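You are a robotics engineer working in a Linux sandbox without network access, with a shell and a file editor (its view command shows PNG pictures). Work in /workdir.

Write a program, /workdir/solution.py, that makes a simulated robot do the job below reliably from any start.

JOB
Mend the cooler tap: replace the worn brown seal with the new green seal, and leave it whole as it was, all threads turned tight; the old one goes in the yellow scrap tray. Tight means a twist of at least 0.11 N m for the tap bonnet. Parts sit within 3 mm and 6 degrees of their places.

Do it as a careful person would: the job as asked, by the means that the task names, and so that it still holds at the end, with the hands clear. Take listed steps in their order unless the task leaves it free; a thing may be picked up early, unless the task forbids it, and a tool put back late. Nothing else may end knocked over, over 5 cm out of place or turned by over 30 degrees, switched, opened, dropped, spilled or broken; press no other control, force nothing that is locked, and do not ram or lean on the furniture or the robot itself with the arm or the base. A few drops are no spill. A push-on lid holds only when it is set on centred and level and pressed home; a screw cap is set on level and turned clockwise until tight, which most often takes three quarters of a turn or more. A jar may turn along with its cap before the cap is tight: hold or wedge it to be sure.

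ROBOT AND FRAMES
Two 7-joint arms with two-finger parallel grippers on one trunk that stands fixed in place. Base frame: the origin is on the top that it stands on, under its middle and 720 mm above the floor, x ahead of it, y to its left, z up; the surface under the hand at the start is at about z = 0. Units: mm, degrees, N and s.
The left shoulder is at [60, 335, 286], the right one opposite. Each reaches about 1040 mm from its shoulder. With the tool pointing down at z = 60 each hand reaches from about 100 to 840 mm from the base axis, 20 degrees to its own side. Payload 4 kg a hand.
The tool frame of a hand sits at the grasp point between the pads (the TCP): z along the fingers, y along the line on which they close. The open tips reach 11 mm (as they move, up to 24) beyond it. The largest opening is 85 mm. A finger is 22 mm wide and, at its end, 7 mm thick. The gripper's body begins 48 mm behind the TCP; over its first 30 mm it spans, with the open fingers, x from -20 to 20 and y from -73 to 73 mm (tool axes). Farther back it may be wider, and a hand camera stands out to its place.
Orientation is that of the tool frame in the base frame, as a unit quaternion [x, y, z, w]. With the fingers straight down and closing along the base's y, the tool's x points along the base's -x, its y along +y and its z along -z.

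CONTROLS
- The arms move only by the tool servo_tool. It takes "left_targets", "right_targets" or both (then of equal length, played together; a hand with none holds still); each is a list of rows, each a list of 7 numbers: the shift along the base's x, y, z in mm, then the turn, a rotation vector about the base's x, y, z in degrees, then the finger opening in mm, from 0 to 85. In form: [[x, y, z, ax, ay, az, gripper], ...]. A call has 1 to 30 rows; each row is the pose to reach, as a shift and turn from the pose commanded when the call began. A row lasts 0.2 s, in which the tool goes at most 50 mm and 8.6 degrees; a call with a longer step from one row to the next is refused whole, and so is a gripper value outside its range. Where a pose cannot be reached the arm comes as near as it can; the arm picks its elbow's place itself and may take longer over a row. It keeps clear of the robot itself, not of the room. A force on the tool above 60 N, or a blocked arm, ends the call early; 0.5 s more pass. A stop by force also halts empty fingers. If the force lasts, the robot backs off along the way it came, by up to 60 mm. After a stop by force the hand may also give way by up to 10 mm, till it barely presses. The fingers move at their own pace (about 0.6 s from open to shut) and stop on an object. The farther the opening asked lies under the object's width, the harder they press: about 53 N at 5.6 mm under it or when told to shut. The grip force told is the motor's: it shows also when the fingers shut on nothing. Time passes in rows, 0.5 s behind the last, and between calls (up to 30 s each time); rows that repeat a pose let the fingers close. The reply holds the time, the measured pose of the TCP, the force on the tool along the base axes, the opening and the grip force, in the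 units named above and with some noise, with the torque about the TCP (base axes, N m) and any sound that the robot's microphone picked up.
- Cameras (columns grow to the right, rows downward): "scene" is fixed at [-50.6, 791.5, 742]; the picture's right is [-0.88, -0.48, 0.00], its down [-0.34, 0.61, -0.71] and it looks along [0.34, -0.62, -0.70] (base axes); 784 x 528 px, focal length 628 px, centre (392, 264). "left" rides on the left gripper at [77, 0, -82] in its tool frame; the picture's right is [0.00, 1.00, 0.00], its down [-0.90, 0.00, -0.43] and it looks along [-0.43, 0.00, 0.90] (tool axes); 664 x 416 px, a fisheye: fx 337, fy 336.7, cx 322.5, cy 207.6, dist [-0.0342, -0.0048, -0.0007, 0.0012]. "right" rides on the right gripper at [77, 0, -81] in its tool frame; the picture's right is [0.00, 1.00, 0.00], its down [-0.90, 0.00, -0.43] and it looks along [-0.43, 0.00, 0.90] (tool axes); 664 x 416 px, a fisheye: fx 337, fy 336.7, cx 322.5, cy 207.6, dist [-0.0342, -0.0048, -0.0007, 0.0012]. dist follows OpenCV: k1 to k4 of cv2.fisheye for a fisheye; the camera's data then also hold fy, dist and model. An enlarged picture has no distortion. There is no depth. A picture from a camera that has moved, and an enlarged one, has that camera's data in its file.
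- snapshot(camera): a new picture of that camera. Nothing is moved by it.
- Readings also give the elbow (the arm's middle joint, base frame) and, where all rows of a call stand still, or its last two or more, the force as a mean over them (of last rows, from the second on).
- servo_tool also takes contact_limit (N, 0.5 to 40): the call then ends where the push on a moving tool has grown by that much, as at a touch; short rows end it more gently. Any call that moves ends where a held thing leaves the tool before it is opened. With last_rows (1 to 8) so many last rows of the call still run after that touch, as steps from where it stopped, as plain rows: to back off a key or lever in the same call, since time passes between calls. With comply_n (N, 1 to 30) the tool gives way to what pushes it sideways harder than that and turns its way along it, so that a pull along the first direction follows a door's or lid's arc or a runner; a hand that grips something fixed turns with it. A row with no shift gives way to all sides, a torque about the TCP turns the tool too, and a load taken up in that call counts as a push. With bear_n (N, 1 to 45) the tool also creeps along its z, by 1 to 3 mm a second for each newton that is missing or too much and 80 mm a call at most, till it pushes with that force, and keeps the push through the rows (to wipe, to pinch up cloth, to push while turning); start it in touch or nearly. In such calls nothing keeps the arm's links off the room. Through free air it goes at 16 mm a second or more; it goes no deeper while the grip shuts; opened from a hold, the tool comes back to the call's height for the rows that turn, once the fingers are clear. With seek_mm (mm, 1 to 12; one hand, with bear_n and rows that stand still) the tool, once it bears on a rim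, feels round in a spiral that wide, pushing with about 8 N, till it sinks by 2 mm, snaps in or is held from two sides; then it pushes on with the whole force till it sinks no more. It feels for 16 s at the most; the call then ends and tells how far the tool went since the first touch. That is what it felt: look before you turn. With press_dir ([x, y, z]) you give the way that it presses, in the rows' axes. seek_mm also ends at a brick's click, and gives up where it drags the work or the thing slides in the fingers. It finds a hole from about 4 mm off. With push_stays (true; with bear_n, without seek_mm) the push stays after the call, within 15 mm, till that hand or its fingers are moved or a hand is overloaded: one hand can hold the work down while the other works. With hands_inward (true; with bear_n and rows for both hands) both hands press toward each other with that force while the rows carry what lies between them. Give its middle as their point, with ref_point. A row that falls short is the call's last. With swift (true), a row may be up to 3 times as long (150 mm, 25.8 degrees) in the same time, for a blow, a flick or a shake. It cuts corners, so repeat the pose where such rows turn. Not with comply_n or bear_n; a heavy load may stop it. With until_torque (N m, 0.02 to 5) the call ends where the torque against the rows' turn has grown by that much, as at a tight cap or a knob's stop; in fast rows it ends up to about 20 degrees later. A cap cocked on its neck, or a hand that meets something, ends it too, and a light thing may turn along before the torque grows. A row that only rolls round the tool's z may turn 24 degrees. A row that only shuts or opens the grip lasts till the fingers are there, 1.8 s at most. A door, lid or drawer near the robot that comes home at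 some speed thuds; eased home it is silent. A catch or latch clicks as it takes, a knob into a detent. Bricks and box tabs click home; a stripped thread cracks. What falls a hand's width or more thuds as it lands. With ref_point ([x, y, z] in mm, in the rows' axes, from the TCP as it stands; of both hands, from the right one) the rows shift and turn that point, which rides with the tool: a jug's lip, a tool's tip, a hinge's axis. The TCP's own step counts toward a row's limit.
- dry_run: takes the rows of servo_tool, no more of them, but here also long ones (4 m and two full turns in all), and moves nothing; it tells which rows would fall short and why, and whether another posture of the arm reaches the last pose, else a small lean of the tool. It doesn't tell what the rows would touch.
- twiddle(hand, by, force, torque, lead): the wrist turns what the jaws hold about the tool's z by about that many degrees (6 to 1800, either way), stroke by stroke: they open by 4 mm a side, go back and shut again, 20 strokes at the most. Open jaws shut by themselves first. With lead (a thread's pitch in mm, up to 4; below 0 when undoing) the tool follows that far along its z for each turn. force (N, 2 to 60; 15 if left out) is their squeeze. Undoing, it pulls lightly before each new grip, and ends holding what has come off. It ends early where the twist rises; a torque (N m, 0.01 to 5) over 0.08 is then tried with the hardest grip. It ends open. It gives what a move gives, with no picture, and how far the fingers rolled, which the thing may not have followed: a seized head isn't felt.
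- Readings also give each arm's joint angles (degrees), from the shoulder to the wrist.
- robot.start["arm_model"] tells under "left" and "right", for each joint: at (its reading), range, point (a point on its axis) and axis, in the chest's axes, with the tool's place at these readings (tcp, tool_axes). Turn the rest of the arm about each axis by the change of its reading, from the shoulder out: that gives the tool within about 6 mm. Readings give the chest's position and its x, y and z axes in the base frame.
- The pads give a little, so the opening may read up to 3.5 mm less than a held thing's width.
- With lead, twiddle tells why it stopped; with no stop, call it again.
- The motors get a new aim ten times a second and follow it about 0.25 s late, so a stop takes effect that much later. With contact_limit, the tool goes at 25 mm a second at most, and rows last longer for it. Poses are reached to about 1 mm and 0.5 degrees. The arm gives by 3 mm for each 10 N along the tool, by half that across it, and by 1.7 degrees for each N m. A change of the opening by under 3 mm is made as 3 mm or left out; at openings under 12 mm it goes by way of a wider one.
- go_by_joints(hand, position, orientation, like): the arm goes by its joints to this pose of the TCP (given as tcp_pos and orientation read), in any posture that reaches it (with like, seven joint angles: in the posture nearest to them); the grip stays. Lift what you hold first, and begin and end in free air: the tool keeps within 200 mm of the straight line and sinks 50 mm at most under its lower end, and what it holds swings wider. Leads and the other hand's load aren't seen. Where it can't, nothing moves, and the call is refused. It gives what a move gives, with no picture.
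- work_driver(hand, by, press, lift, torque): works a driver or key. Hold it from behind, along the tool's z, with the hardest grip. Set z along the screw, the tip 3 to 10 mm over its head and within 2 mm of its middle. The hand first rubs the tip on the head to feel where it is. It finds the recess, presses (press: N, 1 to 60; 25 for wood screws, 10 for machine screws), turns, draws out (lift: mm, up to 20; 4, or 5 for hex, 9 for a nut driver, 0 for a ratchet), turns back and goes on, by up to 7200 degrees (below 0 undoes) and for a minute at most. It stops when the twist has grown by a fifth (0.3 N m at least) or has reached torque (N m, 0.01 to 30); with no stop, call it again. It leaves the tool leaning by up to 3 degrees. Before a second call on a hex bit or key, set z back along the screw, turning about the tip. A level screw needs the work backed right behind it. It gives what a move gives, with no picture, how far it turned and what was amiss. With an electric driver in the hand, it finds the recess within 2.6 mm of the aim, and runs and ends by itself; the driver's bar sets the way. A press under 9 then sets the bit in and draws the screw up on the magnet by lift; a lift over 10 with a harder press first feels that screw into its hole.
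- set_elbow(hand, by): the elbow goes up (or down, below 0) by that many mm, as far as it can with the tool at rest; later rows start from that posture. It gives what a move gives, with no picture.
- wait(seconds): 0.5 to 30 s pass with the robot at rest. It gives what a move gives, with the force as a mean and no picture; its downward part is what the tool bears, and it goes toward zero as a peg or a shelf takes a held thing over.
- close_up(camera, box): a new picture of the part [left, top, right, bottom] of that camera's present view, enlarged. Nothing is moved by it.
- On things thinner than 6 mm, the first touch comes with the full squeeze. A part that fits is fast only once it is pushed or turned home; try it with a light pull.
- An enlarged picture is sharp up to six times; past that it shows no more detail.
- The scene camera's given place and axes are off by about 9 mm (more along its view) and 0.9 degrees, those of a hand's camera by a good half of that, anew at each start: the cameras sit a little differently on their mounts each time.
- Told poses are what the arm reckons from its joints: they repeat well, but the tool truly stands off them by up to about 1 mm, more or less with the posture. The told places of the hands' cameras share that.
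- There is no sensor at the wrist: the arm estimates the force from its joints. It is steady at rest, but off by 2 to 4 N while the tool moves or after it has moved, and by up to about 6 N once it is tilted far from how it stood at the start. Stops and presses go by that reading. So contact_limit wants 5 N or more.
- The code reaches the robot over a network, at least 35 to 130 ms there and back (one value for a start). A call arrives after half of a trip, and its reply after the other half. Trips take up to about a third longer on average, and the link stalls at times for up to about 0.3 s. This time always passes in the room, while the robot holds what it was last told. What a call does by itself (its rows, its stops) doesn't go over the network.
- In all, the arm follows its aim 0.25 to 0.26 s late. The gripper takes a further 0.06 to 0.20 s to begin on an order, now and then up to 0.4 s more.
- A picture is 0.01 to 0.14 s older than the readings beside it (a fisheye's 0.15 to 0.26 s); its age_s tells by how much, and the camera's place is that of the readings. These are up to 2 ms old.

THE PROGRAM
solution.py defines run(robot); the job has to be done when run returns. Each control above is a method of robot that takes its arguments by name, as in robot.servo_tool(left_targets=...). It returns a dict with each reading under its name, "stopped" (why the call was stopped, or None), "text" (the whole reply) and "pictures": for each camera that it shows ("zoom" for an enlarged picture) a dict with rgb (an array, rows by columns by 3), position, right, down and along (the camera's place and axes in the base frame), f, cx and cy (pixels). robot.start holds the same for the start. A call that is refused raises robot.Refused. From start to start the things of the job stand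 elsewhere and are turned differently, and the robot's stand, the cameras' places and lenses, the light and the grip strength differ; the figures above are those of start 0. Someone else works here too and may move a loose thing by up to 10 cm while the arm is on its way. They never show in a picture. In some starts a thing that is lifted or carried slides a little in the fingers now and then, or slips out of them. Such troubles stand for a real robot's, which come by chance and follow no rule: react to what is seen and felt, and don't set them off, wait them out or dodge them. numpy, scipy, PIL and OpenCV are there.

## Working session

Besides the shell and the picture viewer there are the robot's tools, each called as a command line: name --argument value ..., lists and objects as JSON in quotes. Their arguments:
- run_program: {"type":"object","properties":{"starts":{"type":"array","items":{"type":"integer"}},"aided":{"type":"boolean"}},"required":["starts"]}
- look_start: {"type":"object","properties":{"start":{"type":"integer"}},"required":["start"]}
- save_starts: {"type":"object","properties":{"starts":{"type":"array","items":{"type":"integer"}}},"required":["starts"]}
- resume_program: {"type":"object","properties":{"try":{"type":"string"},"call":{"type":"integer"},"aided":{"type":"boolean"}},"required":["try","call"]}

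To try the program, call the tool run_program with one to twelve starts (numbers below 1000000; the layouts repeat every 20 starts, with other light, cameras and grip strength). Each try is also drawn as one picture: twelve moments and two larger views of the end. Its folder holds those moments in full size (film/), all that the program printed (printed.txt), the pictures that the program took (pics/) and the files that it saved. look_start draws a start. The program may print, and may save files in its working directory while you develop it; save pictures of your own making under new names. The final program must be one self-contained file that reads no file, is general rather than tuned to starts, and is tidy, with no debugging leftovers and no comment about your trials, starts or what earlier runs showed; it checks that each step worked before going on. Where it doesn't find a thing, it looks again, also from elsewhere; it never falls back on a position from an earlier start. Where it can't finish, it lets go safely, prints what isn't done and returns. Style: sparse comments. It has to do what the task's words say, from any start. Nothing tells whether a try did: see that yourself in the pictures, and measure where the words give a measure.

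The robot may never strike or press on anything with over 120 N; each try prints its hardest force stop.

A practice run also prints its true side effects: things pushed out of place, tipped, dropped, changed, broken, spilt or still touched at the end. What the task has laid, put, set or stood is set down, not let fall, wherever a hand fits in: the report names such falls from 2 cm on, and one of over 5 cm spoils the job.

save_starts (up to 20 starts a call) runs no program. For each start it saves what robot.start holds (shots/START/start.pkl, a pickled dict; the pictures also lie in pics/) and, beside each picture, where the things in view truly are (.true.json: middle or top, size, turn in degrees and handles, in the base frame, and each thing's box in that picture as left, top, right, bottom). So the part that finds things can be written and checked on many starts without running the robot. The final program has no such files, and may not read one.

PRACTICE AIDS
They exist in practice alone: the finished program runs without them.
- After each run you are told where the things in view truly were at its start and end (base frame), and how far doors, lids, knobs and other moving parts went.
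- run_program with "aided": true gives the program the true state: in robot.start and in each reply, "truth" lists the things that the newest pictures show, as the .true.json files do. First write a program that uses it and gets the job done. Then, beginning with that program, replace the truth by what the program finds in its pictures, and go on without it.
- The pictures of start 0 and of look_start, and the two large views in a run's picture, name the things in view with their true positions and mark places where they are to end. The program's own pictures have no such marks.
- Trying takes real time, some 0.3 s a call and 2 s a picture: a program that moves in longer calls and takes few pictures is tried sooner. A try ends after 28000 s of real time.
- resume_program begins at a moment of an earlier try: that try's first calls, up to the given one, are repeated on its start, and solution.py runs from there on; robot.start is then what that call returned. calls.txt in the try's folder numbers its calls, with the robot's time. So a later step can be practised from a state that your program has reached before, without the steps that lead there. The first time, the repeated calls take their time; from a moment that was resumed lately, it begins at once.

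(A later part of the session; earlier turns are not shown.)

```bash
cd /workdir && cat src/40_fit.py src/50_arm.py
```

```text
# ---------------------------------------------------------------- measuring

LEVEL = ((1.0, 0, 0), (0, 1.0, 0))


def match(views, body, shifts, step, others=()):
    """How well the pictures' edges follow the body's, for each of the shifts."""
    total, count = np.zeros(len(shifts)), 0.0
    for view in views:
        points, tangents = body.shape.edges(body.local(view.p), max(1.0, 1.2 * step))
        points, tangents = body.world(points), tangents @ body.R.T
        seen = view.shows(points)
        for other in others:
            seen &= ~other.hides(points, view.p)
        count += max(seen.sum(), 0.6 * len(seen))
        if seen.any():
            points, tangents = points[seen], tangents[seen]
            run = unit(view.project(points + 0.1 * tangents) - view.project(points))
            normal = np.stack([run[:, 1] ** 2 - run[:, 0] ** 2, -2 * run[:, 0] * run[:, 1]], -1)
            field = view.edge_field(max(step, 0.5) * view.focal[0] / length(body.p - view.p))
            total += (view.sample(field, points + shifts[:, None]) * normal).sum((1, 2))
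    return total / count


def fit(views, guesses, reach, slides=LEVEL, spins=(), others=()):
    """The pose near one of the guesses whose outline suits the pictures best, and how well."""
    def best_shift(body, step, cells):
        shifts = grid(*[np.arange(-cells, cells + 1) * step] * len(slides)).reshape(-1, len(slides)) @ np.array(slides)
        scores = match(views, body, shifts, step, others)
        return scores.max(), Body(body.shape, body.p + shifts[np.argmax(scores)], body.R)

    def refine(body):
        for step in (0.67 * wide, 1.0, 0.5, 0.25, 0.12):
            score, body = best_shift(body, step, 2)
            for axis in spins:
                turned = [Body(body.shape, body.p, turn(np.array(axis) * k * step * 1.6) @ body.R) for k in (-2, -1, 0, 1, 2)]
                score, body = max((best_shift(one, step, 2) for one in turned), key=lambda item: item[0])
        return score, body

    wide = max(1.5, reach / 10)
    coarse = sorted((best_shift(guess, wide, int(np.ceil(reach / wide))) for guess in guesses), key=lambda item: -item[0])
    score, body = max((refine(body) for _, body in coarse[:4]), key=lambda item: item[0])
    return body, score


def table_texture(view, points):
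    """The table's grain seen from above, and where it is the bare table's."""
    image = np.log(view.sample(view.rgb, points) + 1)
    level = image.mean(2)
    smooth = cv2.GaussianBlur(level, (0, 0), 1.2)
    grain = smooth - cv2.GaussianBlur(level, (0, 0), 4)
    usual = np.log(view.grey + 1)
    tint = cv2.GaussianBlur(image - level[..., None], (0, 0), 2) - (usual - usual.mean())
    bare = (np.abs(smooth - usual.mean()) < 0.6) & (np.abs(grain) < 0.09) & (length(tint) < 0.12)
    return grain, cv2.erode(bare.astype(np.uint8), np.ones((45, 45)), borderValue=0) > 0


def peak_offset(before, at, after):
    return 0.5 * (before - after) / min(before - 2 * at + after, -1e-6)


def calibrate(views, centre):
    """The camera mount that makes the table's grain agree between views; None if it does not."""
    points = grid(np.arange(-200, 200), np.arange(-200, 200), [0])[:, :, 0] + at_height(centre, 0)
    mount, half = np.zeros(6), 18
    for reach in (24, 4):
        for view in views:
            view.mount(mount)
        textures = [table_texture(view, points) for view in views]
        pairs, wide = [], half + reach
        for (first, (grain, bare)), (second, (other, other_bare)) in itertools.combinations(zip(views, textures), 2):
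            here, there = [], []
            for i, j in itertools.product(range(wide, 400 - wide, 20), repeat=2):
                if bare[i, j] and other_bare[i, j]:
                    fits = cv2.matchTemplate(other[i - wide:i + wide + 1, j - wide:j + wide + 1],
                                             grain[i - half:i + half + 1, j - half:j + half + 1], cv2.TM_CCOEFF_NORMED)
                    a, b = np.unravel_index(np.argmax(fits), fits.shape)
                    if fits[a, b] > 0.6 and 0 < a < 2 * reach and 0 < b < 2 * reach:
                        here.append(points[i, j])
                        there.append(points[i, j] + [a - reach + peak_offset(*fits[a - 1:a + 2, b]),
                                                     b - reach + peak_offset(*fits[a, b - 1:b + 2]), 0])
            if here:
                seen = first.project(np.array(here)), second.project(np.array(there))
                pairs += [(first, second, *seen), (second, first, *seen[::-1])]

        def misfit(trial):
            for view in views:
                view.mount(trial)
            errors = [(second.project(first.hit(a)) - b).ravel() for first, second, a, b in pairs]
            return np.concatenate(errors + [trial * [0.1, 0.1, 0.1, 1, 1, 1]])

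        result = least_squares(misfit, mount, loss="soft_l1", f_scale=0.3)
        mount = result.x
    errors = misfit(mount)
    return mount if len(errors) > 400 and np.median(np.abs(errors)) < 0.6 else None
# ---------------------------------------------------------------- arms

UPPER_ARM, FOREARM, WRIST, SHOULDER_Z = 420.0, 314.0, 309.5, 286.0
READY_OUT, READY_Z = 420.0, 430.0
HALF_PARKED, PARKED = (4, 50, 85), (2, 25, 45)
DOWN = np.diag([-1.0, 1.0, -1.0])


class Pose:
    """A tool pose: the camera is opposite the yaw, and a tilt leans the wrist toward the yaw."""

    def __init__(self, p, yaw, tilt=0.0):
        self.p, self.yaw, self.tilt = np.array(p, float), yaw, tilt
        self.R = turn([0, 0, yaw]) @ DOWN @ turn([0, tilt, 0])

    def to(self, p):
        return Pose(p, self.yaw, self.tilt)

    def at(self, z):
        return self.to(at_height(self.p, z))

    def raised(self, by):
        return self.to(self.p + by * UP)

    def backed(self, by):
        return self.to(self.p - by * self.R[:, 2])


class Arm:
    def __init__(self, robot, name):
        self.robot, self.name, self.reading = robot, name, robot.start
        self.model = robot.start["arm_model"][name]
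        self.chest = np.array(robot.start["chest position"], float)
        self.base = at_height(self.chest + self.model["point"][0], 0)
        self.opening = 85.0
        self.mount, self.grey = None, None
        self.load = np.zeros((0, 4))
        self.home_bearing = self.bearing(self.pose.p)
        self.parked = False

    def read(self, key):
        return np.array(self.reading[f"{self.name}_{key}"], float)

    @property
    def R(self):
        return Rotation.from_quat(self.read("orientation")).as_matrix()

    @property
    def pose(self):
        R = self.R
        yaw = heading(R[:, 1]) - 90
        return Pose(self.read("tcp_pos"), yaw, np.degrees(np.arctan2(-R[:, 2] @ direction(yaw), -R[2, 2])))

    def bearing(self, point):
        return heading(point - self.base)

    def roll(self, pose):
        """The tool's yaw counted from the middle of the last joint's range."""
        return wrap(pose.yaw - self.bearing(pose.p) + 180)

    def rolled(self, p, roll, tilt=0.0):
        return Pose(p, self.bearing(p) - 180 + roll, tilt)

    @staticmethod
    def fold(out, up):
        """Shoulder and elbow angles that put the wrist so far out from the shoulder and above it."""
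        span = np.hypot(out, up)
        shoulder = np.arccos(np.clip((UPPER_ARM ** 2 + span ** 2 - FOREARM ** 2) / (2 * UPPER_ARM * span), -1, 1))
        elbow = np.arccos(np.clip((span ** 2 - UPPER_ARM ** 2 - FOREARM ** 2) / (2 * UPPER_ARM * FOREARM), -1, 1))
        return np.degrees([np.arctan2(out, up) - shoulder, elbow])

    def strain(self, pose):
        """How awkward the pose is with the elbow up; infinite where it is out of reach."""
        along = pose.R[:, 2]
        wrist = pose.p - WRIST * along - at_height(self.base, SHOULDER_Z)
        span, outward = length(wrist), direction(heading(wrist))
        lean, bend = self.fold(length(wrist[:2]), wrist[2])
        forearm = np.sin(np.radians(lean + bend)) * outward + np.cos(np.radians(lean + bend)) * UP
        flex = np.degrees(np.arccos(np.clip(forearm @ along, -1, 1)))
        roll = np.degrees(np.arccos(np.clip(unit(np.cross(along, forearm)) @ pose.R[:, 1], -1, 1)))
        roll = max(roll, abs(self.roll(pose)))
        if not (262 < span < 729 and 15 < flex < 112 and roll < 152 and lean > -25 and wrist[0] > -60):
            return np.inf
        return (max(span - 660, 0) / 4 + 2 * max(8 - lean, 0) + max(roll - 100, 0) / 2 + roll / 20
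                + max(flex - 100, 0) + abs(pose.tilt) / 2)

    def call(self, control, **arguments):
        self.reading = getattr(self.robot, control)(**arguments)
        return self.reading

    def play(self, rows, **options):
        """Run rows of shift and turn; True if a touch or twist that was asked for ended them."""
        targets = [[*map(float, row), float(self.opening)] for row in rows]
        reply = self.call("servo_tool", **{f"{self.name}_targets": targets}, **options)
        stopped = reply["stopped"]
        if stopped and "left the tool" in stopped:
            raise Dropped("a part slipped out of the fingers")
        if stopped and ("asked" in stopped or "seek_mm" in options):
            return True
        if stopped or "out of reach" in reply["text"]:
            raise Trouble(f"the {self.name} arm was stopped: {stopped or 'out of reach'}")
        return False

    def between(self, poses, step, swing):
        """The poses on the way through the given ones, so many mm and degrees apart at most."""
        way = []
        for a, b in zip(poses, poses[1:]):
            first, last = np.r_[a.p, self.roll(a), a.tilt], np.r_[b.p, self.roll(b), b.tilt]
            near = max(min(apart(a.p, self.base), apart(b.p, self.base), apart((a.p + b.p) / 2, self.base)), 100)
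            angle = np.hypot(abs(last[3] - first[3]) + np.degrees(apart(a.p, b.p) / near), b.tilt - a.tilt)
            count = int(max(length(b.p - a.p) / step, angle / swing)) + 1
            way += [self.rolled(v[:3], v[3], v[4]) for v in np.linspace(first, last, count + 1)[1:]] + [b]
        return way

    def rows(self, poses):
        start, R, rows, last = self.read("tcp_pos"), self.R, [], np.zeros(3)
        for pose in poses:
            vector = Rotation.from_matrix(pose.R @ R.T).as_rotvec(degrees=True)
            last = min((vector + 360 * k * unit(vector) for k in (-1, 0, 1)), key=lambda v: length(v - last))
            rows.append(np.r_[pose.p - start, last])
        return rows

    def can(self, *poses):
        way = self.between([self.pose, *poses], 250, 50)
        targets = [[*map(float, row), float(self.opening)] for row in self.rows(way[:30])]
        return not self.robot.dry_run(**{f"{self.name}_targets": targets}).get(f"{self.name} hand would fall short")

    def go(self, *poses, step=38.0, **options):
        way = self.between([self.pose, *poses], step, 7.0)
        way.append(way[-1])
        for part in np.array_split(way, (len(way) + 29) // 30):
            if self.play(self.rows(part), **options):
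                return True
        return False

    def settle(self, pose):
        """Take out what the arm stands off the pose."""
        for _ in range(3):
            if apart(self.pose.p, pose.p) < 0.25:
                break
            self.go(pose)

    def nudge(self, rise, roll=0.0, step=2.0, swing=8.0, **options):
        """Shift and roll about the upright from the pose commanded last; for moves in contact."""
        count = min(int(max(abs(rise) / step, abs(roll) / swing) - 1e-6) + 1, 30)
        return self.play([(0, 0, rise * k / count, 0, 0, roll * k / count) for k in range(1, count + 1)], **options)

    def grip(self, opening):
        self.opening = opening
        self.nudge(0)
        return float(self.read("grip_width"))

    def take_posture(self, bearing, lean, bend, flex, roll):
        """Go by the joints to a posture with the elbow up and in the plane of the arm."""
        axes = np.array(self.model["axis"], float)
        side = np.sign(axes[0, 2])
        joints = [side * bearing, lean, 0, bend, 0, flex, side * roll]
        R, p = np.array(self.model["tool_axes"], float).T, np.array(self.model["tcp"], float)
        for joint, at, point, axis in list(zip(joints, self.model["at"], self.model["point"], axes))[::-1]:
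            step = turn(unit(axis) * (joint - at))
            R, p = step @ R, step @ (p - point) + point
        self.call("go_by_joints", hand=self.name, position=(p + self.chest).tolist(),
                  orientation=Rotation.from_matrix(R).as_quat().tolist(), like=[float(j) for j in joints])
        if self.reading["stopped"]:
            raise Trouble(f"the {self.name} arm was stopped: {self.reading['stopped']}")

    def rise(self):
        """Draw the hand up and in from wherever it hangs."""
        p = self.pose.p
        shift = self.base + min(apart(p, self.base), READY_OUT) * direction(self.bearing(p)) + READY_Z * UP - p
        count = int(length(shift) / 35) + 1
        self.play([np.r_[shift * k / count, 0, 0, 0] for k in range(1, count + 1)])

    def ready(self):
        lean, bend = self.fold(READY_OUT, READY_Z + WRIST - SHOULDER_Z)
        if self.parked:
            self.take_posture(self.home_bearing, *HALF_PARKED, 0)
        self.take_posture(self.home_bearing, lean, bend, 180 - lean - bend, 0)
        self.parked = False

    def park(self):
        """Stand the arm upright over its own foot."""
        for posture in (HALF_PARKED, PARKED):
            self.take_posture(self.home_bearing, *posture, 0)
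        self.parked = True

    def raise_elbow(self):
        if abs(self.read("joint angles")[2]) > 35:
            self.call("set_elbow", hand=self.name, by=100)

    def view(self, picture):
        hand = Body(hand_shape(float(self.read("grip_width"))), self.read("tcp_pos"), self.R)
        return View(picture, np.zeros(6) if self.mount is None else self.mount, self.grey, hand)

    def snapshot(self):
        return self.view(self.robot.snapshot(camera=self.name)["pictures"][self.name])

    def close_up(self, wide, point, radius):
        """An enlarged picture round a point of the present wide view."""
        middle = wide.project(point)
        half = np.clip(wide.focal[0] * radius / length(point - wide.p), 30, 200)
        middle = np.clip(middle, half, wide.size - half)
        box = [int(v) for v in (*(middle - half), *(middle + half))]
        return self.view(self.robot.close_up(camera=self.name, box=box)["pictures"]["zoom"])
```

```bash
cd /workdir && cat src/60_room.py
```

```text
# ---------------------------------------------------------------- parts and the room

class Part:
    """A loose part of the tap: its seat's height there and where the pads take it."""

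    def __init__(self, name, shape, colour, seat, grip, depth, width, opening, middle):
        self.name, self.shape, self.colour, self.seat = name, shape, colour, seat
        self.grip, self.depth, self.width, self.opening = grip, depth, width, opening
        self.middle = np.array(middle, float)
        self.body, self.on_tap, self.last_seen, self.home = None, False, None, None

    def attitudes(self):
        """The ways it can rest on a level top."""
        yaws = [turn(a * UP) for a in range(0, 360, 10)]
        if self.shape is PADDLE:
            rests = [np.eye(3), turn([180, 0, 0]) @ turn([0, -10, 0]), turn([90, 0, 0]), turn([-90, 0, 0])]
            return [yaw @ rest for rest in rests for yaw in yaws]
        lying = [yaw @ turn([0, 90, 0]) for yaw in yaws]
        if self.shape is SEAL:
            return [np.eye(3)] + lying + [yaw @ turn([0, 101, 0]) for yaw in yaws]
        return [np.eye(3)] + (lying[:18] if self.shape is SPRING else lying + [turn([180, 0, 0])])

    def resting(self, R, point, floor):
        body = Body(self.shape, at_height(point - R @ self.middle, 0), R)
        body.p[2] = floor - body.bottom
        return body


class Grip:
    """A part as it lies in the fingers."""

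    def __init__(self, part, pose, body):
        self.part, self.pose = part, pose
        self.offset, self.R = (body.p - pose.p) @ pose.R, pose.R.T @ body.R
        self.righted = np.degrees(np.arctan2(self.R[0, 2], -self.R[2, 2]))
        if body.R[2, 2] < -0.7:
            self.righted = pose.tilt - 90 * np.sign(pose.tilt)

    def body(self, pose):
        return Body(self.part.shape, pose.p + pose.R @ self.offset, pose.R @ self.R)

    def placing(self, point, yaw):
        """The tool pose that rests the part on the point."""
        pose = Pose(np.zeros(3), yaw, self.righted)
        body = self.body(pose)
        return pose.to(point - at_height(body.p, body.bottom))

    def balls(self):
        points = self.part.shape.hull @ self.R.T + self.offset
        return np.c_[points, np.full(len(points), 6.0)]


class Room:
    """What stands where, and how the hands get about in it."""

    def __init__(self, arms, parts):
        self.arms, self.parts = arms, parts
        self.stand, self.tray, self.leaflet, self.wall = None, None, [], []
        self.cells = grid(np.arange(-100, 1000, 5), np.arange(-900, 900, 5), [0])[:, :, 0]
        self.bare = np.zeros(self.cells.shape[:2], bool)
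        self.taken = []

    def note_bare(self, view, error=np.zeros(3)):
        points = self.cells + error
        self.bare |= (view.sample(view.mask("table"), points) > 0.9) & view.shows(points)

    def is_table(self, point):
        return self.bare[apart(self.cells, point) < 40].sum() > 60

    def fence(self, front):
        """Rule out all behind the leaflet, seen from the front: a wall may stand there."""
        if self.leaflet:
            back = min(self.leaflet[1].world(SHEET_PROP.hull) @ front)
            self.wall = [Body(WALL, back * front, turn(heading(front) * UP))]

    def things(self, skip=()):
        bodies = [self.stand, self.tray, *(part.body for part in self.parts)]
        return [body for body in bodies if body is not None and body not in skip]

    def furniture(self, arm):
        bodies = [Body(MAST, at_height(arm.chest, 0), margin=8), *self.leaflet, *self.wall]
        bodies += [Body(COLUMN, other.base, margin=8) for other in self.arms]
        return bodies + [Body(UPRIGHT_ARM, other.base, margin=8) for other in self.arms if other is not arm]

    def floor(self, point):
        """The height of the top under the point: the table, the tap's plate or the tray's bottom."""
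        plates = [body for body in (self.stand, self.tray) if body is not None]
        return 4.0 if any(body.shape.distance(body.local(at_height(point, 2))) < 0 for body in plates) else 0.0

    def cost(self, arm, poses, opening, skip=(), grip=None, leaving=False):
        """How awkward or tight each pose is; infinite where it is out of reach or hits something.

        When leaving, the hand stands at the first pose and may stay as near to a thing as it is there.
        """
        costs = np.array([arm.strain(pose) for pose in poses])
        if leaving:
            costs[length(np.array([pose.p for pose in poses]) - poses[0].p) < 20] = 0
        good = np.flatnonzero(np.isfinite(costs))
        if len(good):
            hand = hand_balls(opening)
            balls = hand if grip is None else np.vstack([hand, grip.balls()])
            points = np.array([poses[i].p + balls[:, :3] @ poses[i].R.T for i in good])
            costs[good[(points[..., 2] - balls[:, 3])[:, :len(hand)].min(1) < 0.3]] = np.inf
            for body in self.things(skip) + self.furniture(arm):
                gap = (body.distance(points) - balls[:, 3]).min(1)
                least = min(0, gap[0] - 0.5) if leaving else 0
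                costs[good] += np.where(gap < least, np.inf, np.maximum(25 - gap, 0))
        return costs

    def ranked(self, arm, poses, opening, skip=(), grip=None, back=(0, 100)):
        """The poses that can be reached and backed out of, with their costs, the best first."""
        costs = np.max([self.cost(arm, [pose.backed(d) for pose in poses], opening, skip, grip) for d in back], 0)
        return [(costs[i], poses[i]) for i in np.argsort(costs) if np.isfinite(costs[i])]

    def travel(self, arm, goal, then=(), grip=None):
        """Take the hand to the goal through free air; False if there is no way, or none on from there."""
        start, width = arm.pose, arm.opening if grip is None else grip.part.width
        if length(goal.p - start.p) < 1 and abs(wrap(goal.yaw - start.yaw)) + abs(goal.tilt - start.tilt) < 1:
            return True
        level = min(start.p[2], goal.p[2])
        routes = [[start.at(max(z, start.p[2])), goal.at(max(z, goal.p[2]))] for z in (level, 150, 190, 250, 340)]
        routes.insert(3, [goal.at(max(start.p[2], goal.p[2]))])
        middle = (start.p + goal.p) / 2
        for z, out in itertools.product((200, 340), (0, -100, 100, -200, 200)):
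            via = at_height(middle, z) + out * direction(arm.bearing(middle))
            via = arm.rolled(via, (arm.roll(start) + arm.roll(goal)) / 2)
            routes += [[start.at(max(150, start.p[2])), via, goal.at(max(150, goal.p[2]))], [via]]
        tried = 0
        for route in routes:
            poses = [start]
            for pose in route + [goal]:
                if length(pose.p - poses[-1].p) > 1 or pose is goal:
                    poses.append(pose)
            if np.isfinite(self.cost(arm, [start] + arm.between(poses, 15, 8), width, grip=grip, leaving=True)).all():
                arm.raise_elbow()
                if arm.can(*poses[1:], *then):
                    arm.go(*poses[1:])
                    arm.raise_elbow()
                    return True
                tried += 1
                if tried == 3:
                    break
        return False

    def spots(self, worker, skip=(), near=None):
        """Bare, roomy places on the table within easy reach of the working arm, the best first."""
        bare = cv2.morphologyEx(self.bare.astype(np.uint8), cv2.MORPH_CLOSE, np.ones((2, 2)))
        room = 5 * cv2.distanceTransform(bare, cv2.DIST_L2, 5)[::4, ::4]
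        points, room = self.cells[::4, ::4][room > 45], room[room > 45]
        costs = apart(points, self.stand.p if near is None else near) / 6 + np.maximum(80 - room, 0) / 3
        for body in self.things(skip):
            gap = body.distance(points + 3 * UP)
            costs += np.where(gap < 60, np.inf, np.maximum(90 - gap, 0) / 2)
        for body in self.furniture(worker):
            costs += np.maximum(150 - body.distance(points + 80 * UP), 0) / 2
        for point in self.taken:
            costs[apart(points, point) < 70] = np.inf
        costs += [worker.strain(worker.rolled(point + 150 * UP, 0)) + worker.strain(worker.rolled(point + 30 * UP, 0))
                  for point in points]
        spots = []
        for i in np.argsort(costs):
            if np.isfinite(costs[i]) and len(spots) < 25 and all(apart(points[i], spot) > 45 for spot in spots):
                spots.append(points[i])
        return spots
```

```bash
cd /workdir && sed -n 1,420p src/70_job.py
```

```text
# ---------------------------------------------------------------- the job

HOVER_Z = 150.0
PITCH, THREAD = 3.0, 9.0
TIGHT, TWIST_DOUBT = 0.11, 0.15
YAWS = range(0, 360, 15)
TILTS = (0, 15, -15, 30, -30, 45, 55)
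FLIP_TILTS = (55, 65, 48, -35, -25, -42)
SURE = 0.3


class Job:
    def __init__(self, robot):
        self.robot = robot
        self.arms = [Arm(robot, "left"), Arm(robot, "right")]
        self.paddle = Part("paddle", PADDLE, "blue", 87, 10, 16.5, 20, 42, (24, 0, 8))
        self.bonnet = Part("bonnet", BONNET, "white", 52.3, 20, 10, 38.5, 60, (0, 0, 17))
        self.spring = Part("spring", SPRING, "steel", 58, 17, 17, 14.5, 36, (0, 0, 12))
        self.old_seal = Part("worn seal", SEAL, "brown", 40, 46, 8, 6, 32, (0, 0, 12))
        self.new_seal = Part("new seal", SEAL, "green", 40, 46, 8, 6, 32, (0, 0, 9))
        self.parts = [self.paddle, self.bonnet, self.spring, self.old_seal, self.new_seal]
        self.room = Room(self.arms, self.parts)
        self.arm = self.worker = self.held = None
        self.scene_error = np.zeros(3)
        self.tap_yaw = None

    # ------------------------------------------------------------ finding things

    def scene(self):
        return View(self.robot.snapshot(camera="scene")["pictures"]["scene"])

    def survey(self):
        """Find the tap, the leaflet, the tray and the new seal, and get the better arm ready."""
        views = [View(self.robot.start["pictures"]["scene"])]
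        for arm in self.arms:
            arm.rise()
        views += [self.scene()]
        taps = spot_colour(views, "blue", 97, (500, 4000), (110, 150))
        if not taps:
            views += [arm.snapshot() for arm in self.arms]
            taps = spot_colour(views, "blue", 97, (500, 4000), (110, 150))
        if not taps:
            raise GiveUp("the tap is not to be seen")
        rough = at_height(taps[0], 0)
        self.room.leaflet = find_leaflet(views, rough)
        self.room.stand = Body(Shape(drums=[(80, 0, 110)]), rough)
        for view in views:
            self.room.note_bare(view)
        self.worker = min(self.arms, key=lambda arm: self.unease(arm, rough))
        self.guess_loose(views)
        self.use(self.worker)
        self.find_tap(rough, views)

    def unease(self, arm, tap):
        """How ill an arm suits the tap: too near, too far, or standing back by the leaflet."""
        distance = apart(arm.base, tap)
        behind = max([(tap - arm.base) @ body.R[:, 0] for body in self.room.leaflet[1:]] + [0])
        return max(distance - 480, 2.2 * (400 - distance)) + behind / 3

    def guess_loose(self, views, error=np.zeros(3)):
        for point in spot_colour(views, "yellow", 15, (2500, 20000), (95, 120))[:1]:
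            self.room.tray = Body(Shape(drums=[(70, 0, 25)]), at_height(point - error, 0))
        for point in spot_colour(views, "green", 10, (120, 1200), (30, 50))[:1]:
            self.new_seal.body = Body(SEAL, at_height(point - error, 0), margin=10)

    def use(self, arm):
        """Make this arm the one that works, with the other stood out of its way."""
        if arm is not self.arm:
            if self.arm is not None:
                self.withdraw()
            for other in self.arms:
                if other is not arm and not other.parked:
                    other.park()
            arm.ready()
            self.arm = arm
        if arm.mount is None:
            self.calibrate(arm)

    def withdraw(self):
        arm = self.arm
        if not self.room.travel(arm, arm.rolled(arm.base + READY_OUT * direction(arm.home_bearing) + READY_Z * UP, 0)):
            arm.rise()

    def calibrate(self, arm):
        """Measure how the hand's camera sits on its mount, over bare table."""
        tried = 0
        for spot in self.room.spots(arm):
            out = direction(arm.bearing(spot))
            side = np.cross(UP, out)
            stations = ((40 * side, 200, 0), (-40 * side, 200, 0), (-30 * out, 200, 50), (0 * out, 150, 90),
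                        (0 * out, 150, -90), (20 * out, 190, -45))
            poses = [arm.rolled(spot + shift + z * UP, roll) for shift, z, roll in stations]
            if not np.isfinite(self.room.cost(arm, poses, 85)).all():
                continue
            arm.opening, views = 85, []
            for pose in poses:
                if self.room.travel(arm, pose):
                    self.still()
                    views.append(arm.snapshot())
            if len(views) > 3:
                arm.grey = np.median([view.grey for view in views], 0)
                arm.mount = calibrate(views, spot)
            if arm.mount is not None:
                for view in views:
                    self.room.note_bare(view)
                return
            tried += 1
            if tried == 3:
                break
        raise GiveUp(f"the {arm.name} hand's camera could not be measured")

    def still(self):
        self.arm.nudge(0)

    def look_over(self, point, heights=(200, 150, 260, 340)):
        """Bring the hand's camera over a point and take a wide picture; None if it cannot get there."""
        arm = self.arm
        for tilt, z in itertools.product((0, 25, -25, 45), heights):
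            poses = [Pose(at_height(point, 20), yaw, tilt).backed(z - 20) for yaw in YAWS]
            ranked = self.room.ranked(arm, poses, arm.opening, grip=self.held, back=(0,))
            ranked.sort(key=lambda item: item[0] + abs(arm.roll(item[1]) - arm.roll(arm.pose)) / 10)
            if any(self.room.travel(arm, pose, grip=self.held) for _, pose in ranked[:2]):
                self.still()
                return arm.snapshot()
        return None

    def find_tap(self, rough, views):
        for heights in ((210, 250), (300, 340), (170,)):
            wide = self.look_over(rough, heights)
            for blob in sorted(wide.blobs("blue", 97, 300, 4000) if wide else [], key=lambda b: apart(b, rough))[:2]:
                guesses = [Body(HEAD, at_height(blob - 22 * direction(a), 0), turn(a * UP)) for a in range(0, 360, 6)]
                head, score = fit([self.arm.close_up(wide, blob, 70)], guesses, 14, spins=[UP])
                if score > SURE and apart(blob, rough) < 90:
                    self.adopt_tap(head, rough, views)
                    self.room.note_bare(wide)
                    return
        raise GiveUp("the tap could not be made out from close by")

    def adopt_tap(self, head, rough, views):
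        """Correct all that the scene camera showed by its error at the tap."""
        self.scene_error = at_height(rough - head.world([22, 0, 0]), 0)
        self.set_tap(head.p, head.R)
        for body in self.room.leaflet:
            body.p -= self.scene_error
        self.room.fence(head.R[:, 0])
        self.guess_loose(views, self.scene_error)
        self.room.bare[:] = False
        for view in views:
            self.room.note_bare(view, self.scene_error)
        for part in self.parts[:4]:
            part.on_tap, part.body = True, self.seated(part)

    def set_tap(self, p, R):
        self.room.stand = Body(STAND, at_height(p, 0), R)
        for part in self.parts:
            if part.on_tap:
                part.body = Body(part.shape, at_height(p, part.body.p[2]), R)

    def seated(self, part, above=0.0):
        home = part.home or self.room.stand
        return Body(part.shape, at_height(home.p, part.seat + above), home.R)

    def tap_bodies(self, but=None):
        return [self.room.stand] + [part.body for part in self.parts if part.on_tap and part is not but]

    def recognise(self, part, wide, point, reach):
        """The part's resting pose near the point, or None."""
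        floor = self.room.floor(point)
        view = self.arm.close_up(wide, at_height(point, floor + 18), 50 + reach)
        guesses = [part.resting(R, point, floor) for R in part.attitudes()]
        body, score = fit([view], guesses, reach, spins=[UP], others=self.tap_bodies(part))
        inner = body.world(part.middle + grid(*[np.arange(-6, 7, 2)] * 3).reshape(1, -1, 3))
        coloured = view.sample(view.mask(part.colour), inner)[view.shows(inner)].sum() / inner.shape[1]
        solid = self.room.stand.distance(body.world(part.shape.hull)).min() > -7
        return body if score > SURE and coloured > 0.25 and solid else None

    def candidates(self, part, view, error=np.zeros(3)):
        """Places in a picture where the part may be, the nearest to where it was last seen first."""
        points = [point - error for point in view.blobs(part.colour, 12, 100, 4000)]
        others = [other.body for other in self.parts if other is not part and other.body and not other.on_tap]
        points = [point for point in points if all(body.distance(point) > 0 for body in others)
                  and not any(body.hides(point, view.p) for body in self.room.leaflet)]
        return sorted((point for point in points if length(point) < 1100), key=lambda p: apart(p, part.last_seen))

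    def search(self, part):
        """Find a part that is not where it was."""
        if part.body is not None:
            part.last_seen = part.body.p
        elif part.last_seen is None:
            part.last_seen = self.room.stand.p
        part.body, part.on_tap = None, False
        if apart(part.last_seen, self.room.stand.p) < 40 and self.fell_on_tap(part):
            return
        near = part.last_seen
        hints = self.candidates(part, self.scene(), self.scene_error)[:3]
        rings = [near + r * direction(a) for r in (170, 340) for a in range(0, 360, 60)]
        for point in [near, *hints, *filter(self.room.is_table, rings)]:
            wide = self.look_over(point, (220, 280))
            for place in [p for p in self.candidates(part, wide) if apart(p, point) < 220][:8] if wide else []:
                part.body = self.recognise(part, wide, place, 12)
                if part.body is not None:
                    return
        raise GiveUp(f"the {part.name} is not to be found")

    def over_tap(self, part):
        """Bring the open hand over the tap, turned as it takes this part; gives the gripping pose."""
        self.use(self.worker)
        pose = self.tap_pose(part)
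        if not self.room.travel(self.arm, pose.at(HOVER_Z), grip=self.held):
            raise Trouble("no way to the tap")
        self.arm.settle(pose.at(HOVER_Z))
        return pose

    def tap_pose(self, part):
        stand = self.room.stand
        point = stand.p + (part.seat + part.grip + part.depth) * UP
        if part is not self.paddle and self.tap_yaw is not None:
            return Pose(point, self.tap_yaw)
        yaws = heading(stand.R[:, 0]) + np.array([0, 180]) if part is self.paddle else YAWS
        ranked = self.room.ranked(self.worker, [Pose(point, yaw) for yaw in yaws], part.opening, self.tap_bodies(),
                                  back=(0, HOVER_Z - point[2]))
        if not ranked:
            raise GiveUp(f"the hand cannot reach the {part.name} on the tap")
        if part is not self.paddle:
            self.tap_yaw = ranked[0][1].yaw
        return ranked[0][1]

    def tap_picture(self, z=85):
        self.still()
        return self.arm.close_up(self.arm.snapshot(), self.room.stand.p + z * UP, 55)

    def measure_axis(self, shape, z, others=(), spins=()):
        """Correct the tap's place from a close picture of a shape on its axis."""
        stand = self.room.stand
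        body, score = fit([self.tap_picture()], [Body(shape, stand.p + z * UP, stand.R)], 3, spins=spins, others=others)
        if score > SURE:
            self.set_tap(body.p, body.R)
        return score > SURE

    def on_axis(self, part):
        """The part as it sits on the tap's axis now, or None if it is not there."""
        view, guess = self.tap_picture(), self.seated(part)
        spins = [UP] if part is self.paddle else []
        guesses = [Body(STEM if part.shape is SEAL else part.shape, guess.p + z * UP, turn(a * UP) @ guess.R)
                   for a in (range(0, 360, 6) if spins else [0]) for z in range(-3, 30, 6)]
        others = [body for body in self.tap_bodies(part) if body.shape is STAND or body.top > part.seat + 20]
        body, score = fit([view], guesses, 3, [UP, self.arm.R[:, 1]], spins, others)
        if part.shape is SEAL:
            cup = body.world(grid(np.arange(-7, 8), np.arange(-7, 8), [18]).reshape(1, -1, 3))
            if view.sample(view.mask(part.colour), cup).mean() < 0.15:
                return None
        return Body(part.shape, body.p, body.R) if score > SURE and apart(body.p, guess.p) < 4 else None

    def fell_on_tap(self, part):
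        self.arm.opening = part.opening
        self.over_tap(part)
        part.body = self.on_axis(part)
        part.on_tap = part.body is not None
        return part.on_tap

    def find_tray(self):
        """Measure where the tray stands now; gives the picture that shows it."""
        near = self.room.stand.p if self.room.tray is None else self.room.tray.p
        for place in itertools.chain([near], self.tray_hints(near)):
            wide = self.look_over(place, (190, 250))
            for blob in sorted(wide.blobs("yellow", 15, 1500, 25000) if wide else [], key=lambda b: apart(b, place))[:2]:
                guesses = [Body(TRAY, at_height(blob, 0), turn(a * UP)) for a in range(0, 180, 4)]
                body, score = fit([wide], guesses, 40, spins=[UP])
                if score > 0.7 * SURE and apart(body.p, place) < 70:
                    self.room.tray = body
                    return wide
        raise GiveUp("the scrap tray is not to be found")

    def tray_hints(self, near):
        yield from spot_colour([self.arm.snapshot()], "yellow", 15, (1500, 25000), (95, 120))
        yield from (p - self.scene_error for p in spot_colour([self.scene()], "yellow", 15, (1500, 25000), (95, 120)))
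        yield from (near + 220 * direction(a) for a in range(0, 360, 60))

    # ------------------------------------------------------------ handling

    def grasps(self, part, tilts):
        """Tool poses that take the part as it rests now."""
        body = part.body
        contact = body.world(part.grip * UP)
        if body.upright:
            yaws = heading(body.R[:, 0]) + np.array([0, 180]) if part is self.paddle else YAWS
            poses = [Pose(contact, yaw, tilt).backed(part.depth) for yaw in yaws for tilt in tilts]
        elif body.R[2, 2] < -0.7:
            poses = [Pose(contact, yaw, tilt).backed(part.depth) for yaw in YAWS for tilt in FLIP_TILTS]
        else:
            lean = heading(body.R[:, 2])
            poses = [Pose(contact, lean + 180 * (tilt < 0), tilt) for tilt in FLIP_TILTS]
            poses = [pose.to(pose.p - pose.R @ [-8 * np.sign(pose.tilt), 0, 20]) for pose in poses]
        balls = hand_balls(part.width)
        lowest = [(pose.p[2] + balls[:, :3] @ pose.R[2] - balls[:, 3]).min() for pose in poses]
        return [pose.raised(max(body.bottom + 2.5 - low, 0)) for pose, low in zip(poses, lowest)]

    def plans(self, part, arms, tilts, targets):
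        """Ways to take the part, the best first, such that it can then be put on one of the targets."""
        found = []
        for arm in arms:
            feasible = {}
            for cost, pose in self.room.ranked(arm, self.grasps(part, tilts), part.opening, [part.body]):
                grip = Grip(part, pose, part.body)
                if pose.tilt not in feasible:
                    feasible[pose.tilt] = 0 if targets is None else min(
                        (cost for cost, _ in self.placings(arm, grip, targets)[:1]), default=np.inf)
                cost += feasible[pose.tilt] + 60 * (arm is not self.arm) + abs(arm.roll(pose) - arm.roll(arm.pose)) / 20
                if np.isfinite(cost):
                    found.append((cost, arm, pose))
        return [plan[1:] for plan in sorted(found, key=lambda plan: plan[0])]

    def placings(self, arm, grip, targets):
        """Poses that set the held part down on the first of the targets that allows any."""
        skip = [grip.part.body, self.room.tray]
        for target in targets:
            poses = [grip.placing(target, yaw) for yaw in YAWS]
            ranked = self.room.ranked(arm, poses, grip.part.opening, skip, grip)
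            if ranked:
                return sorted(ranked, key=lambda item: item[0] + abs(arm.roll(item[1]) - arm.roll(arm.pose)) / 10)
        return []

    def close_on(self, part, pose):
        """Go down round the part and grip it."""
        arm = self.arm
        if arm.go(pose, step=5, contact_limit=10) and length(arm.pose.p - pose.p) > 4:
            raise Trouble(f"the fingers met something beside the {part.name}")
        width = arm.grip(0)
        if abs(width - part.width) > 3.5:
            arm.grip(part.opening)
            raise Trouble(f"the fingers missed the {part.name}")

    def hold(self, part, pose=None):
        self.held = Grip(part, pose or self.arm.pose, part.body)
        part.body, part.on_tap = None, False

    def check_held(self):
        if abs(self.arm.read("grip_width") - self.held.part.width) > 4:
            raise Dropped(f"the {self.held.part.name} is not in the fingers")

    def pick(self, part, arms, tilts, targets=None):
        """Take a part from the table; False if there is no such grip."""
        for _ in range(5):
            if part.body is None:
                self.search(part)
            for arm, pose in self.plans(part, arms, tilts, targets)[:6]:
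                self.use(arm)
                arm.opening = part.opening
                if self.room.travel(arm, pose.backed(100), then=[pose]):
                    break
            else:
                return False
            for back in (100, 45):
                arm.go(pose.backed(back))
                self.still()
                body = self.recognise(part, arm.snapshot(), part.body.world(part.middle), 15 if back == 100 else 5)
                if body is None:
                    arm.go(pose.backed(100))
                    self.search(part)
                    break
                same = body.R[:, 2] @ part.body.R[:, 2] > 0.9
                part.body = body
                poses = [other for other in self.grasps(part, tilts) if other.tilt == pose.tilt]
                near = min(poses, key=lambda other: abs(wrap(other.yaw - pose.yaw)), default=None)
                if not same or near is None or abs(wrap(near.yaw - pose.yaw)) > 25 \
                        or not self.room.ranked(arm, [near], part.opening, [body]):
                    arm.go(pose.backed(100))
                    break
                pose = near
            else:
                arm.go(pose.backed(45))
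                arm.settle(pose.backed(45))
                self.close_on(part, pose)
                self.hold(part)
                arm.go(pose.raised(14), pose.raised(14).backed(86), step=25)
                self.check_held()
                return True
        raise Trouble(f"the {part.name} does not stay where it is seen")

    def lower(self, pose, beyond):
        """Go down to the pose, or a little beyond, until a touch; gives how far above it that came."""
        arm = self.arm
        arm.go(pose.raised(-beyond), step=2.5, contact_limit=7)
        return arm.pose.p[2] - pose.p[2]

    def let_go(self, body, on_tap=False):
        part = self.held.part
        self.check_held()
        self.held = None
        part.body, part.on_tap = body, on_tap
        self.arm.grip(part.opening)

    def set_down(self, targets, check=True):
        """Stand the held part on one of the targets; False if none can be reached."""
        arm, grip = self.arm, self.held
        for target in targets:
            for _, pose in self.placings(arm, grip, [target])[:3]:
                if self.room.travel(arm, pose.raised(14).backed(86), then=[pose], grip=grip):
                    break
            else:
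                continue
            if check and not self.is_bare(target):
                self.room.taken.append(target)
                continue
            arm.go(pose.raised(14))
            self.lower(pose, 8)
            self.let_go(grip.body(pose))
            arm.go(arm.pose.backed(100), step=25)
            return True
        return False

    def is_bare(self, spot):
        self.still()
        view = self.arm.snapshot()
        disc = grid(np.arange(-45, 46, 3), np.arange(-45, 46, 3), [0])[:, :, 0] + spot
        seen = view.shows(disc) & (apart(disc, spot) < 45) & ~self.held.body(self.arm.pose).hides(disc, view.p, -5)
        return (view.sample(view.mask("table"), disc)[seen] < 0.5).sum() < 30

    def put_aside(self, near=None):
        if not self.set_down(self.room.spots(self.worker, near=near)):
```

```bash
cd /workdir && sed -n 420,900p src/70_job.py
```

```text
        if not self.set_down(self.room.spots(self.worker, near=near)):
            raise GiveUp(f"there is no room to put the {self.held.part.name} down")

    def take_off(self, part):
        """Lift a part off the tap."""
        self.arm.opening = part.opening
        pose = self.over_tap(part)
        if part is self.paddle:
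            pose = Pose(pose.p, pose.yaw + wrap(2 * (heading(part.body.R[:, 0]) - pose.yaw)) / 2)
            self.arm.go(pose.at(HOVER_Z))
        self.close_on(part, pose.raised(part.body.p[2] - part.seat))
        self.hold(part)
        self.arm.nudge(12, step=3)
        self.arm.go(self.arm.pose.at(HOVER_Z), step=15)
        self.check_held()

    def fetch(self, part):
        """Get the part upright into the working hand, shifting or righting it first if need be."""
        for _ in range(5):
            if part.body is None:
                self.search(part)
            if part.on_tap:
                self.take_off(part)
            elif part.body.upright and self.pick(part, [self.worker], [0]):
                if abs(self.held.pose.tilt) < 3:
                    return
            elif not self.pick(part, self.arms, TILTS, self.room.spots(self.worker, [part.body])):
                raise GiveUp(f"the {part.name} lies where no hand can take it")
            self.put_aside()
        raise Trouble(f"the {part.name} could not be righted")

    def insert(self, part, rest=0.0):
        """Lower the held part onto the tap until it rests so far above its seat."""
        arm, grip = self.arm, self.held
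        pose = self.over_tap(part)
        pose = grip.placing(self.room.stand.p + (part.seat + rest) * UP, pose.yaw)
        if part is self.paddle:
            pose = grip.placing(self.seated(part).p, pose.yaw + wrap(heading(self.room.stand.R[:, 0])
                                                                     - heading(grip.body(pose).R[:, 0])))
        entry = 64 if part.shape is SEAL else 101
        above = pose.raised(entry - part.seat - rest + 8)
        arm.go(above.at(max(above.p[2], HOVER_Z)))
        arm.go(above, step=5, contact_limit=10)
        arm.settle(above)
        high = self.lower(pose, 8)
        if high > 9:
            arm.play([np.zeros(6)] * 5, bear_n=8, seek_mm=4)
            high = arm.pose.p[2] - pose.p[2]
        if high > 9:
            raise Trouble(f"the {part.name} does not go onto the tap")
        return pose

    def confirm(self, part, within=3.0):
        """Draw the open hand up and see that the part sits in its seat."""
        self.arm.go(self.arm.pose.at(HOVER_Z), step=20)
        self.over_tap(part)
        part.body = self.on_axis(part)
        part.on_tap = part.body is not None
        part.last_seen = self.room.stand.p
        if not part.on_tap or part.body.p[2] > part.seat + within:
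            raise Trouble(f"the {part.name} is not in its seat")

    def strokes(self):
        """The widest range of rolls, up to 240 degrees, that the hand can turn through on the bonnet."""
        arm, rolls = self.arm, np.arange(-130, 131, 10)
        point = self.room.stand.p + 82 * UP
        costs = self.room.cost(arm, [arm.rolled(point, roll) for roll in rolls], 56, self.tap_bodies())
        runs = [(min(j - i, 24), -costs[i:j + 1].max(), i, j) for i in range(len(rolls)) for j in range(i + 4, len(rolls))
                if j - i <= 24 and np.isfinite(costs[i:j + 1]).all()]
        if not runs:
            raise GiveUp("there is no room to turn the bonnet")
        _, _, i, j = max(runs)
        return float(rolls[i]), float(rolls[j])

    def regrip(self, roll):
        """Open the hand, roll it round the bonnet and grip again."""
        arm, part = self.arm, self.bonnet
        arm.grip(54)
        arm.nudge(0, roll - arm.roll(arm.pose), swing=20)
        arm.go(arm.rolled(at_height(self.room.stand.p, part.body.p[2] + part.grip + part.depth), roll))
        if abs(arm.grip(0) - part.width) > 3.5:
            raise Trouble("the fingers missed the bonnet")

    def stroke(self, by, **options):
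        """Turn the bonnet, following its thread; True if the twist stopped it."""
        arm, part = self.arm, self.bonnet
        before, rise = arm.roll(arm.pose), max(PITCH * by / 360, part.seat - part.body.p[2])
        stopped = arm.nudge(rise, by, **options)
        part.body.p[2] = min(part.body.p[2] + rise * (arm.roll(arm.pose) - before) / by, part.seat + THREAD)
        return stopped

    def twist(self):
        """Turn the gripped bonnet on by small steps and let go; gives the twist that it withstood."""
        def bear(roll):
            self.arm.play([(0, 0, 0, 0, 0, roll)] * 5)
            return float(self.arm.read("torque")[2])

        rest = held = bear(0)
        for _ in range(7):
            if held - rest < 3 * TIGHT:
                held = bear(-2)
        self.arm.grip(54)
        return held - bear(0)

    # ------------------------------------------------------------ the steps

    def remove(self, part):
        if part.body is None:
            self.search(part)
        if part.on_tap:
            self.arm.opening = part.opening
            self.over_tap(part)
            if part is self.paddle and part.home is None:
                self.measure_axis(HEAD, 0, spins=[UP])
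                part.home = self.room.stand
            if part is self.spring:
                self.measure_axis(RIM, 0, [part.body, self.old_seal.body])
            self.take_off(part)
            self.put_aside()

    def unscrew(self):
        arm, part = self.arm, self.bonnet
        arm.opening = part.opening
        self.over_tap(part)
        if part.home is None:
            self.measure_axis(BONNET, part.seat, [self.old_seal.body])
            part.home = self.room.stand
        first, last = self.strokes()
        pose = arm.rolled(part.body.world((part.grip + part.depth) * UP), first)
        arm.go(pose.at(HOVER_Z))
        self.close_on(part, pose)
        for _ in range(int(2200 / (last - first))):
            self.stroke(last - first, swing=20)
            if part.body.p[2] > part.seat + THREAD - 2:
                pose = arm.pose
                if not arm.nudge(6, contact_limit=7):
                    self.hold(part, pose)
                    arm.go(arm.pose.at(HOVER_Z), step=15)
                    self.check_held()
                    return
                arm.go(pose)
            self.regrip(first)
        raise Trouble("the bonnet does not come off")

    def remove_bonnet(self):
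        if self.bonnet.body is None:
            self.search(self.bonnet)
        if self.bonnet.on_tap:
            self.unscrew()
            self.put_aside()

    def in_tray(self, part):
        return self.room.tray is not None and self.room.tray.shape is TRAY and part.body is not None and not part.on_tap \
            and (np.abs(self.room.tray.local(part.body.world(part.middle))[:2]) < [52, 37]).all()

    def scrap(self):
        part = self.old_seal
        for _ in range(6):
            if part.body is None:
                self.search(part)
            if part.on_tap:
                self.arm.opening = part.opening
                self.over_tap(part)
                self.measure_axis(RIM, 0, [part.body])
                self.take_off(part)
                self.find_tray()
            else:
                self.find_tray()
                if self.in_tray(part):
                    return
                if self.pick(part, self.arms, TILTS, [self.room.tray.p + 4 * UP]):
                    self.find_tray()
                elif not self.pick(part, self.arms, TILTS, self.room.spots(self.worker, [part.body])):
                    break
            if not self.set_down([self.room.tray.p + 4 * UP], check=False):
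                self.put_aside((self.room.stand.p + self.room.tray.p) / 2)
                continue
            point = part.last_seen = part.body.world(part.middle)
            part.body = self.recognise(part, self.find_tray(), point, 15)
            if self.in_tray(part):
                return
        raise GiveUp("the worn seal cannot be brought to the tray")

    def install(self, part):
        self.fetch(part)
        self.insert(part)
        self.let_go(self.seated(part), True)
        self.confirm(part)

    def screw_on(self):
        arm, part = self.worker, self.bonnet
        if part.on_tap:
            self.unscrew()
            self.put_aside()
        self.fetch(part)
        self.insert(part, THREAD)
        self.let_go(self.seated(part, THREAD), True)
        first, last = self.strokes()
        for count in range(int(1500 / (last - first)) + 8):
            self.regrip(last - 4 * (count % 4))
            stopped = self.stroke(first - arm.roll(arm.pose), swing=10, until_torque=0.35)
            if stopped or part.body.p[2] < part.seat + 0.1:
                self.regrip(max(arm.roll(arm.pose), first + 20))
                twist = self.twist()
                if twist > TIGHT + TWIST_DOUBT:
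                    self.confirm(part)
                    print(f"the bonnet withstands {twist:.2f} N m")
                    return
        raise Trouble("the bonnet does not get tight")

    def press_paddle(self):
        arm, part = self.worker, self.paddle
        self.fetch(part)
        self.insert(part)
        clicked = "snap" in str(arm.reading.get("heard"))
        for force in (30, 40):
            if not clicked:
                arm.nudge(-18, step=1.5, contact_limit=force)
                clicked = "snap" in str(arm.reading.get("heard"))
        self.let_go(self.seated(part), True)
        self.confirm(part, 2.0)
        if abs(wrap(heading(part.body.R[:, 0]) - heading(self.room.stand.R[:, 0]))) > 3.5:
            raise Trouble("the paddle points the wrong way")
        if not clicked:
            raise Trouble("the paddle did not click home")

    def recover(self, trouble):
        """Get the hand free and empty after a step that went wrong."""
        arm = self.arm
        if self.held is not None and (isinstance(trouble, Dropped) or abs(arm.read("grip_width") - self.held.part.width) > 4):
            self.held.part.last_seen = arm.pose.p
            arm.opening, self.held = self.held.part.opening, None
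            arm.call("wait", seconds=2.0)
        if self.held is None:
            arm.grip(max(arm.opening, float(arm.read("grip_width")) + 14) if arm.read("grip_width") < 70 else 85)
        pose = arm.pose
        if pose.p[2] < HOVER_Z - 20:
            arm.go(pose.backed(min((HOVER_Z - pose.p[2]) / -pose.R[2, 2], 120)), step=15)
        if self.held is not None:
            self.put_aside()

    def attempt(self, step):
        trouble = None
        for _ in range(7):
            try:
                if trouble is not None:
                    self.recover(trouble)
                return step()
            except (Trouble, self.robot.Refused) as error:
                trouble = error
                print(f"{error}; trying again")
        raise GiveUp(str(trouble))

    def stop_safely(self):
        try:
            if self.held is not None:
                self.lower(self.arm.pose.at(20), 0)
                self.held = None
            if self.arm is not None:
                self.recover(None)
                self.withdraw()
        except (Trouble, GiveUp, self.robot.Refused) as error:
            print(f"the hand could not be drawn back: {error}")

    def run(self):
        steps = [("find the tap", self.survey),
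                 ("pull the paddle", lambda: self.remove(self.paddle)),
                 ("unscrew the bonnet", self.remove_bonnet),
                 ("take the spring out", lambda: self.remove(self.spring)),
                 ("scrap the worn seal", self.scrap),
                 ("put the new seal in", lambda: self.install(self.new_seal)),
                 ("put the spring in", lambda: self.install(self.spring)),
                 ("screw the bonnet tight", self.screw_on),
                 ("press the paddle on", self.press_paddle)]
        for done, (name, step) in enumerate(steps):
            try:
                self.attempt(step)
            except GiveUp as reason:
                print(f"Stopped: {reason}. Not done: {', '.join(name for name, _ in steps[done:])}.")
                break
            print(f"done: {name}")
        self.stop_safely()


def run(robot):
    Job(robot).run()
```

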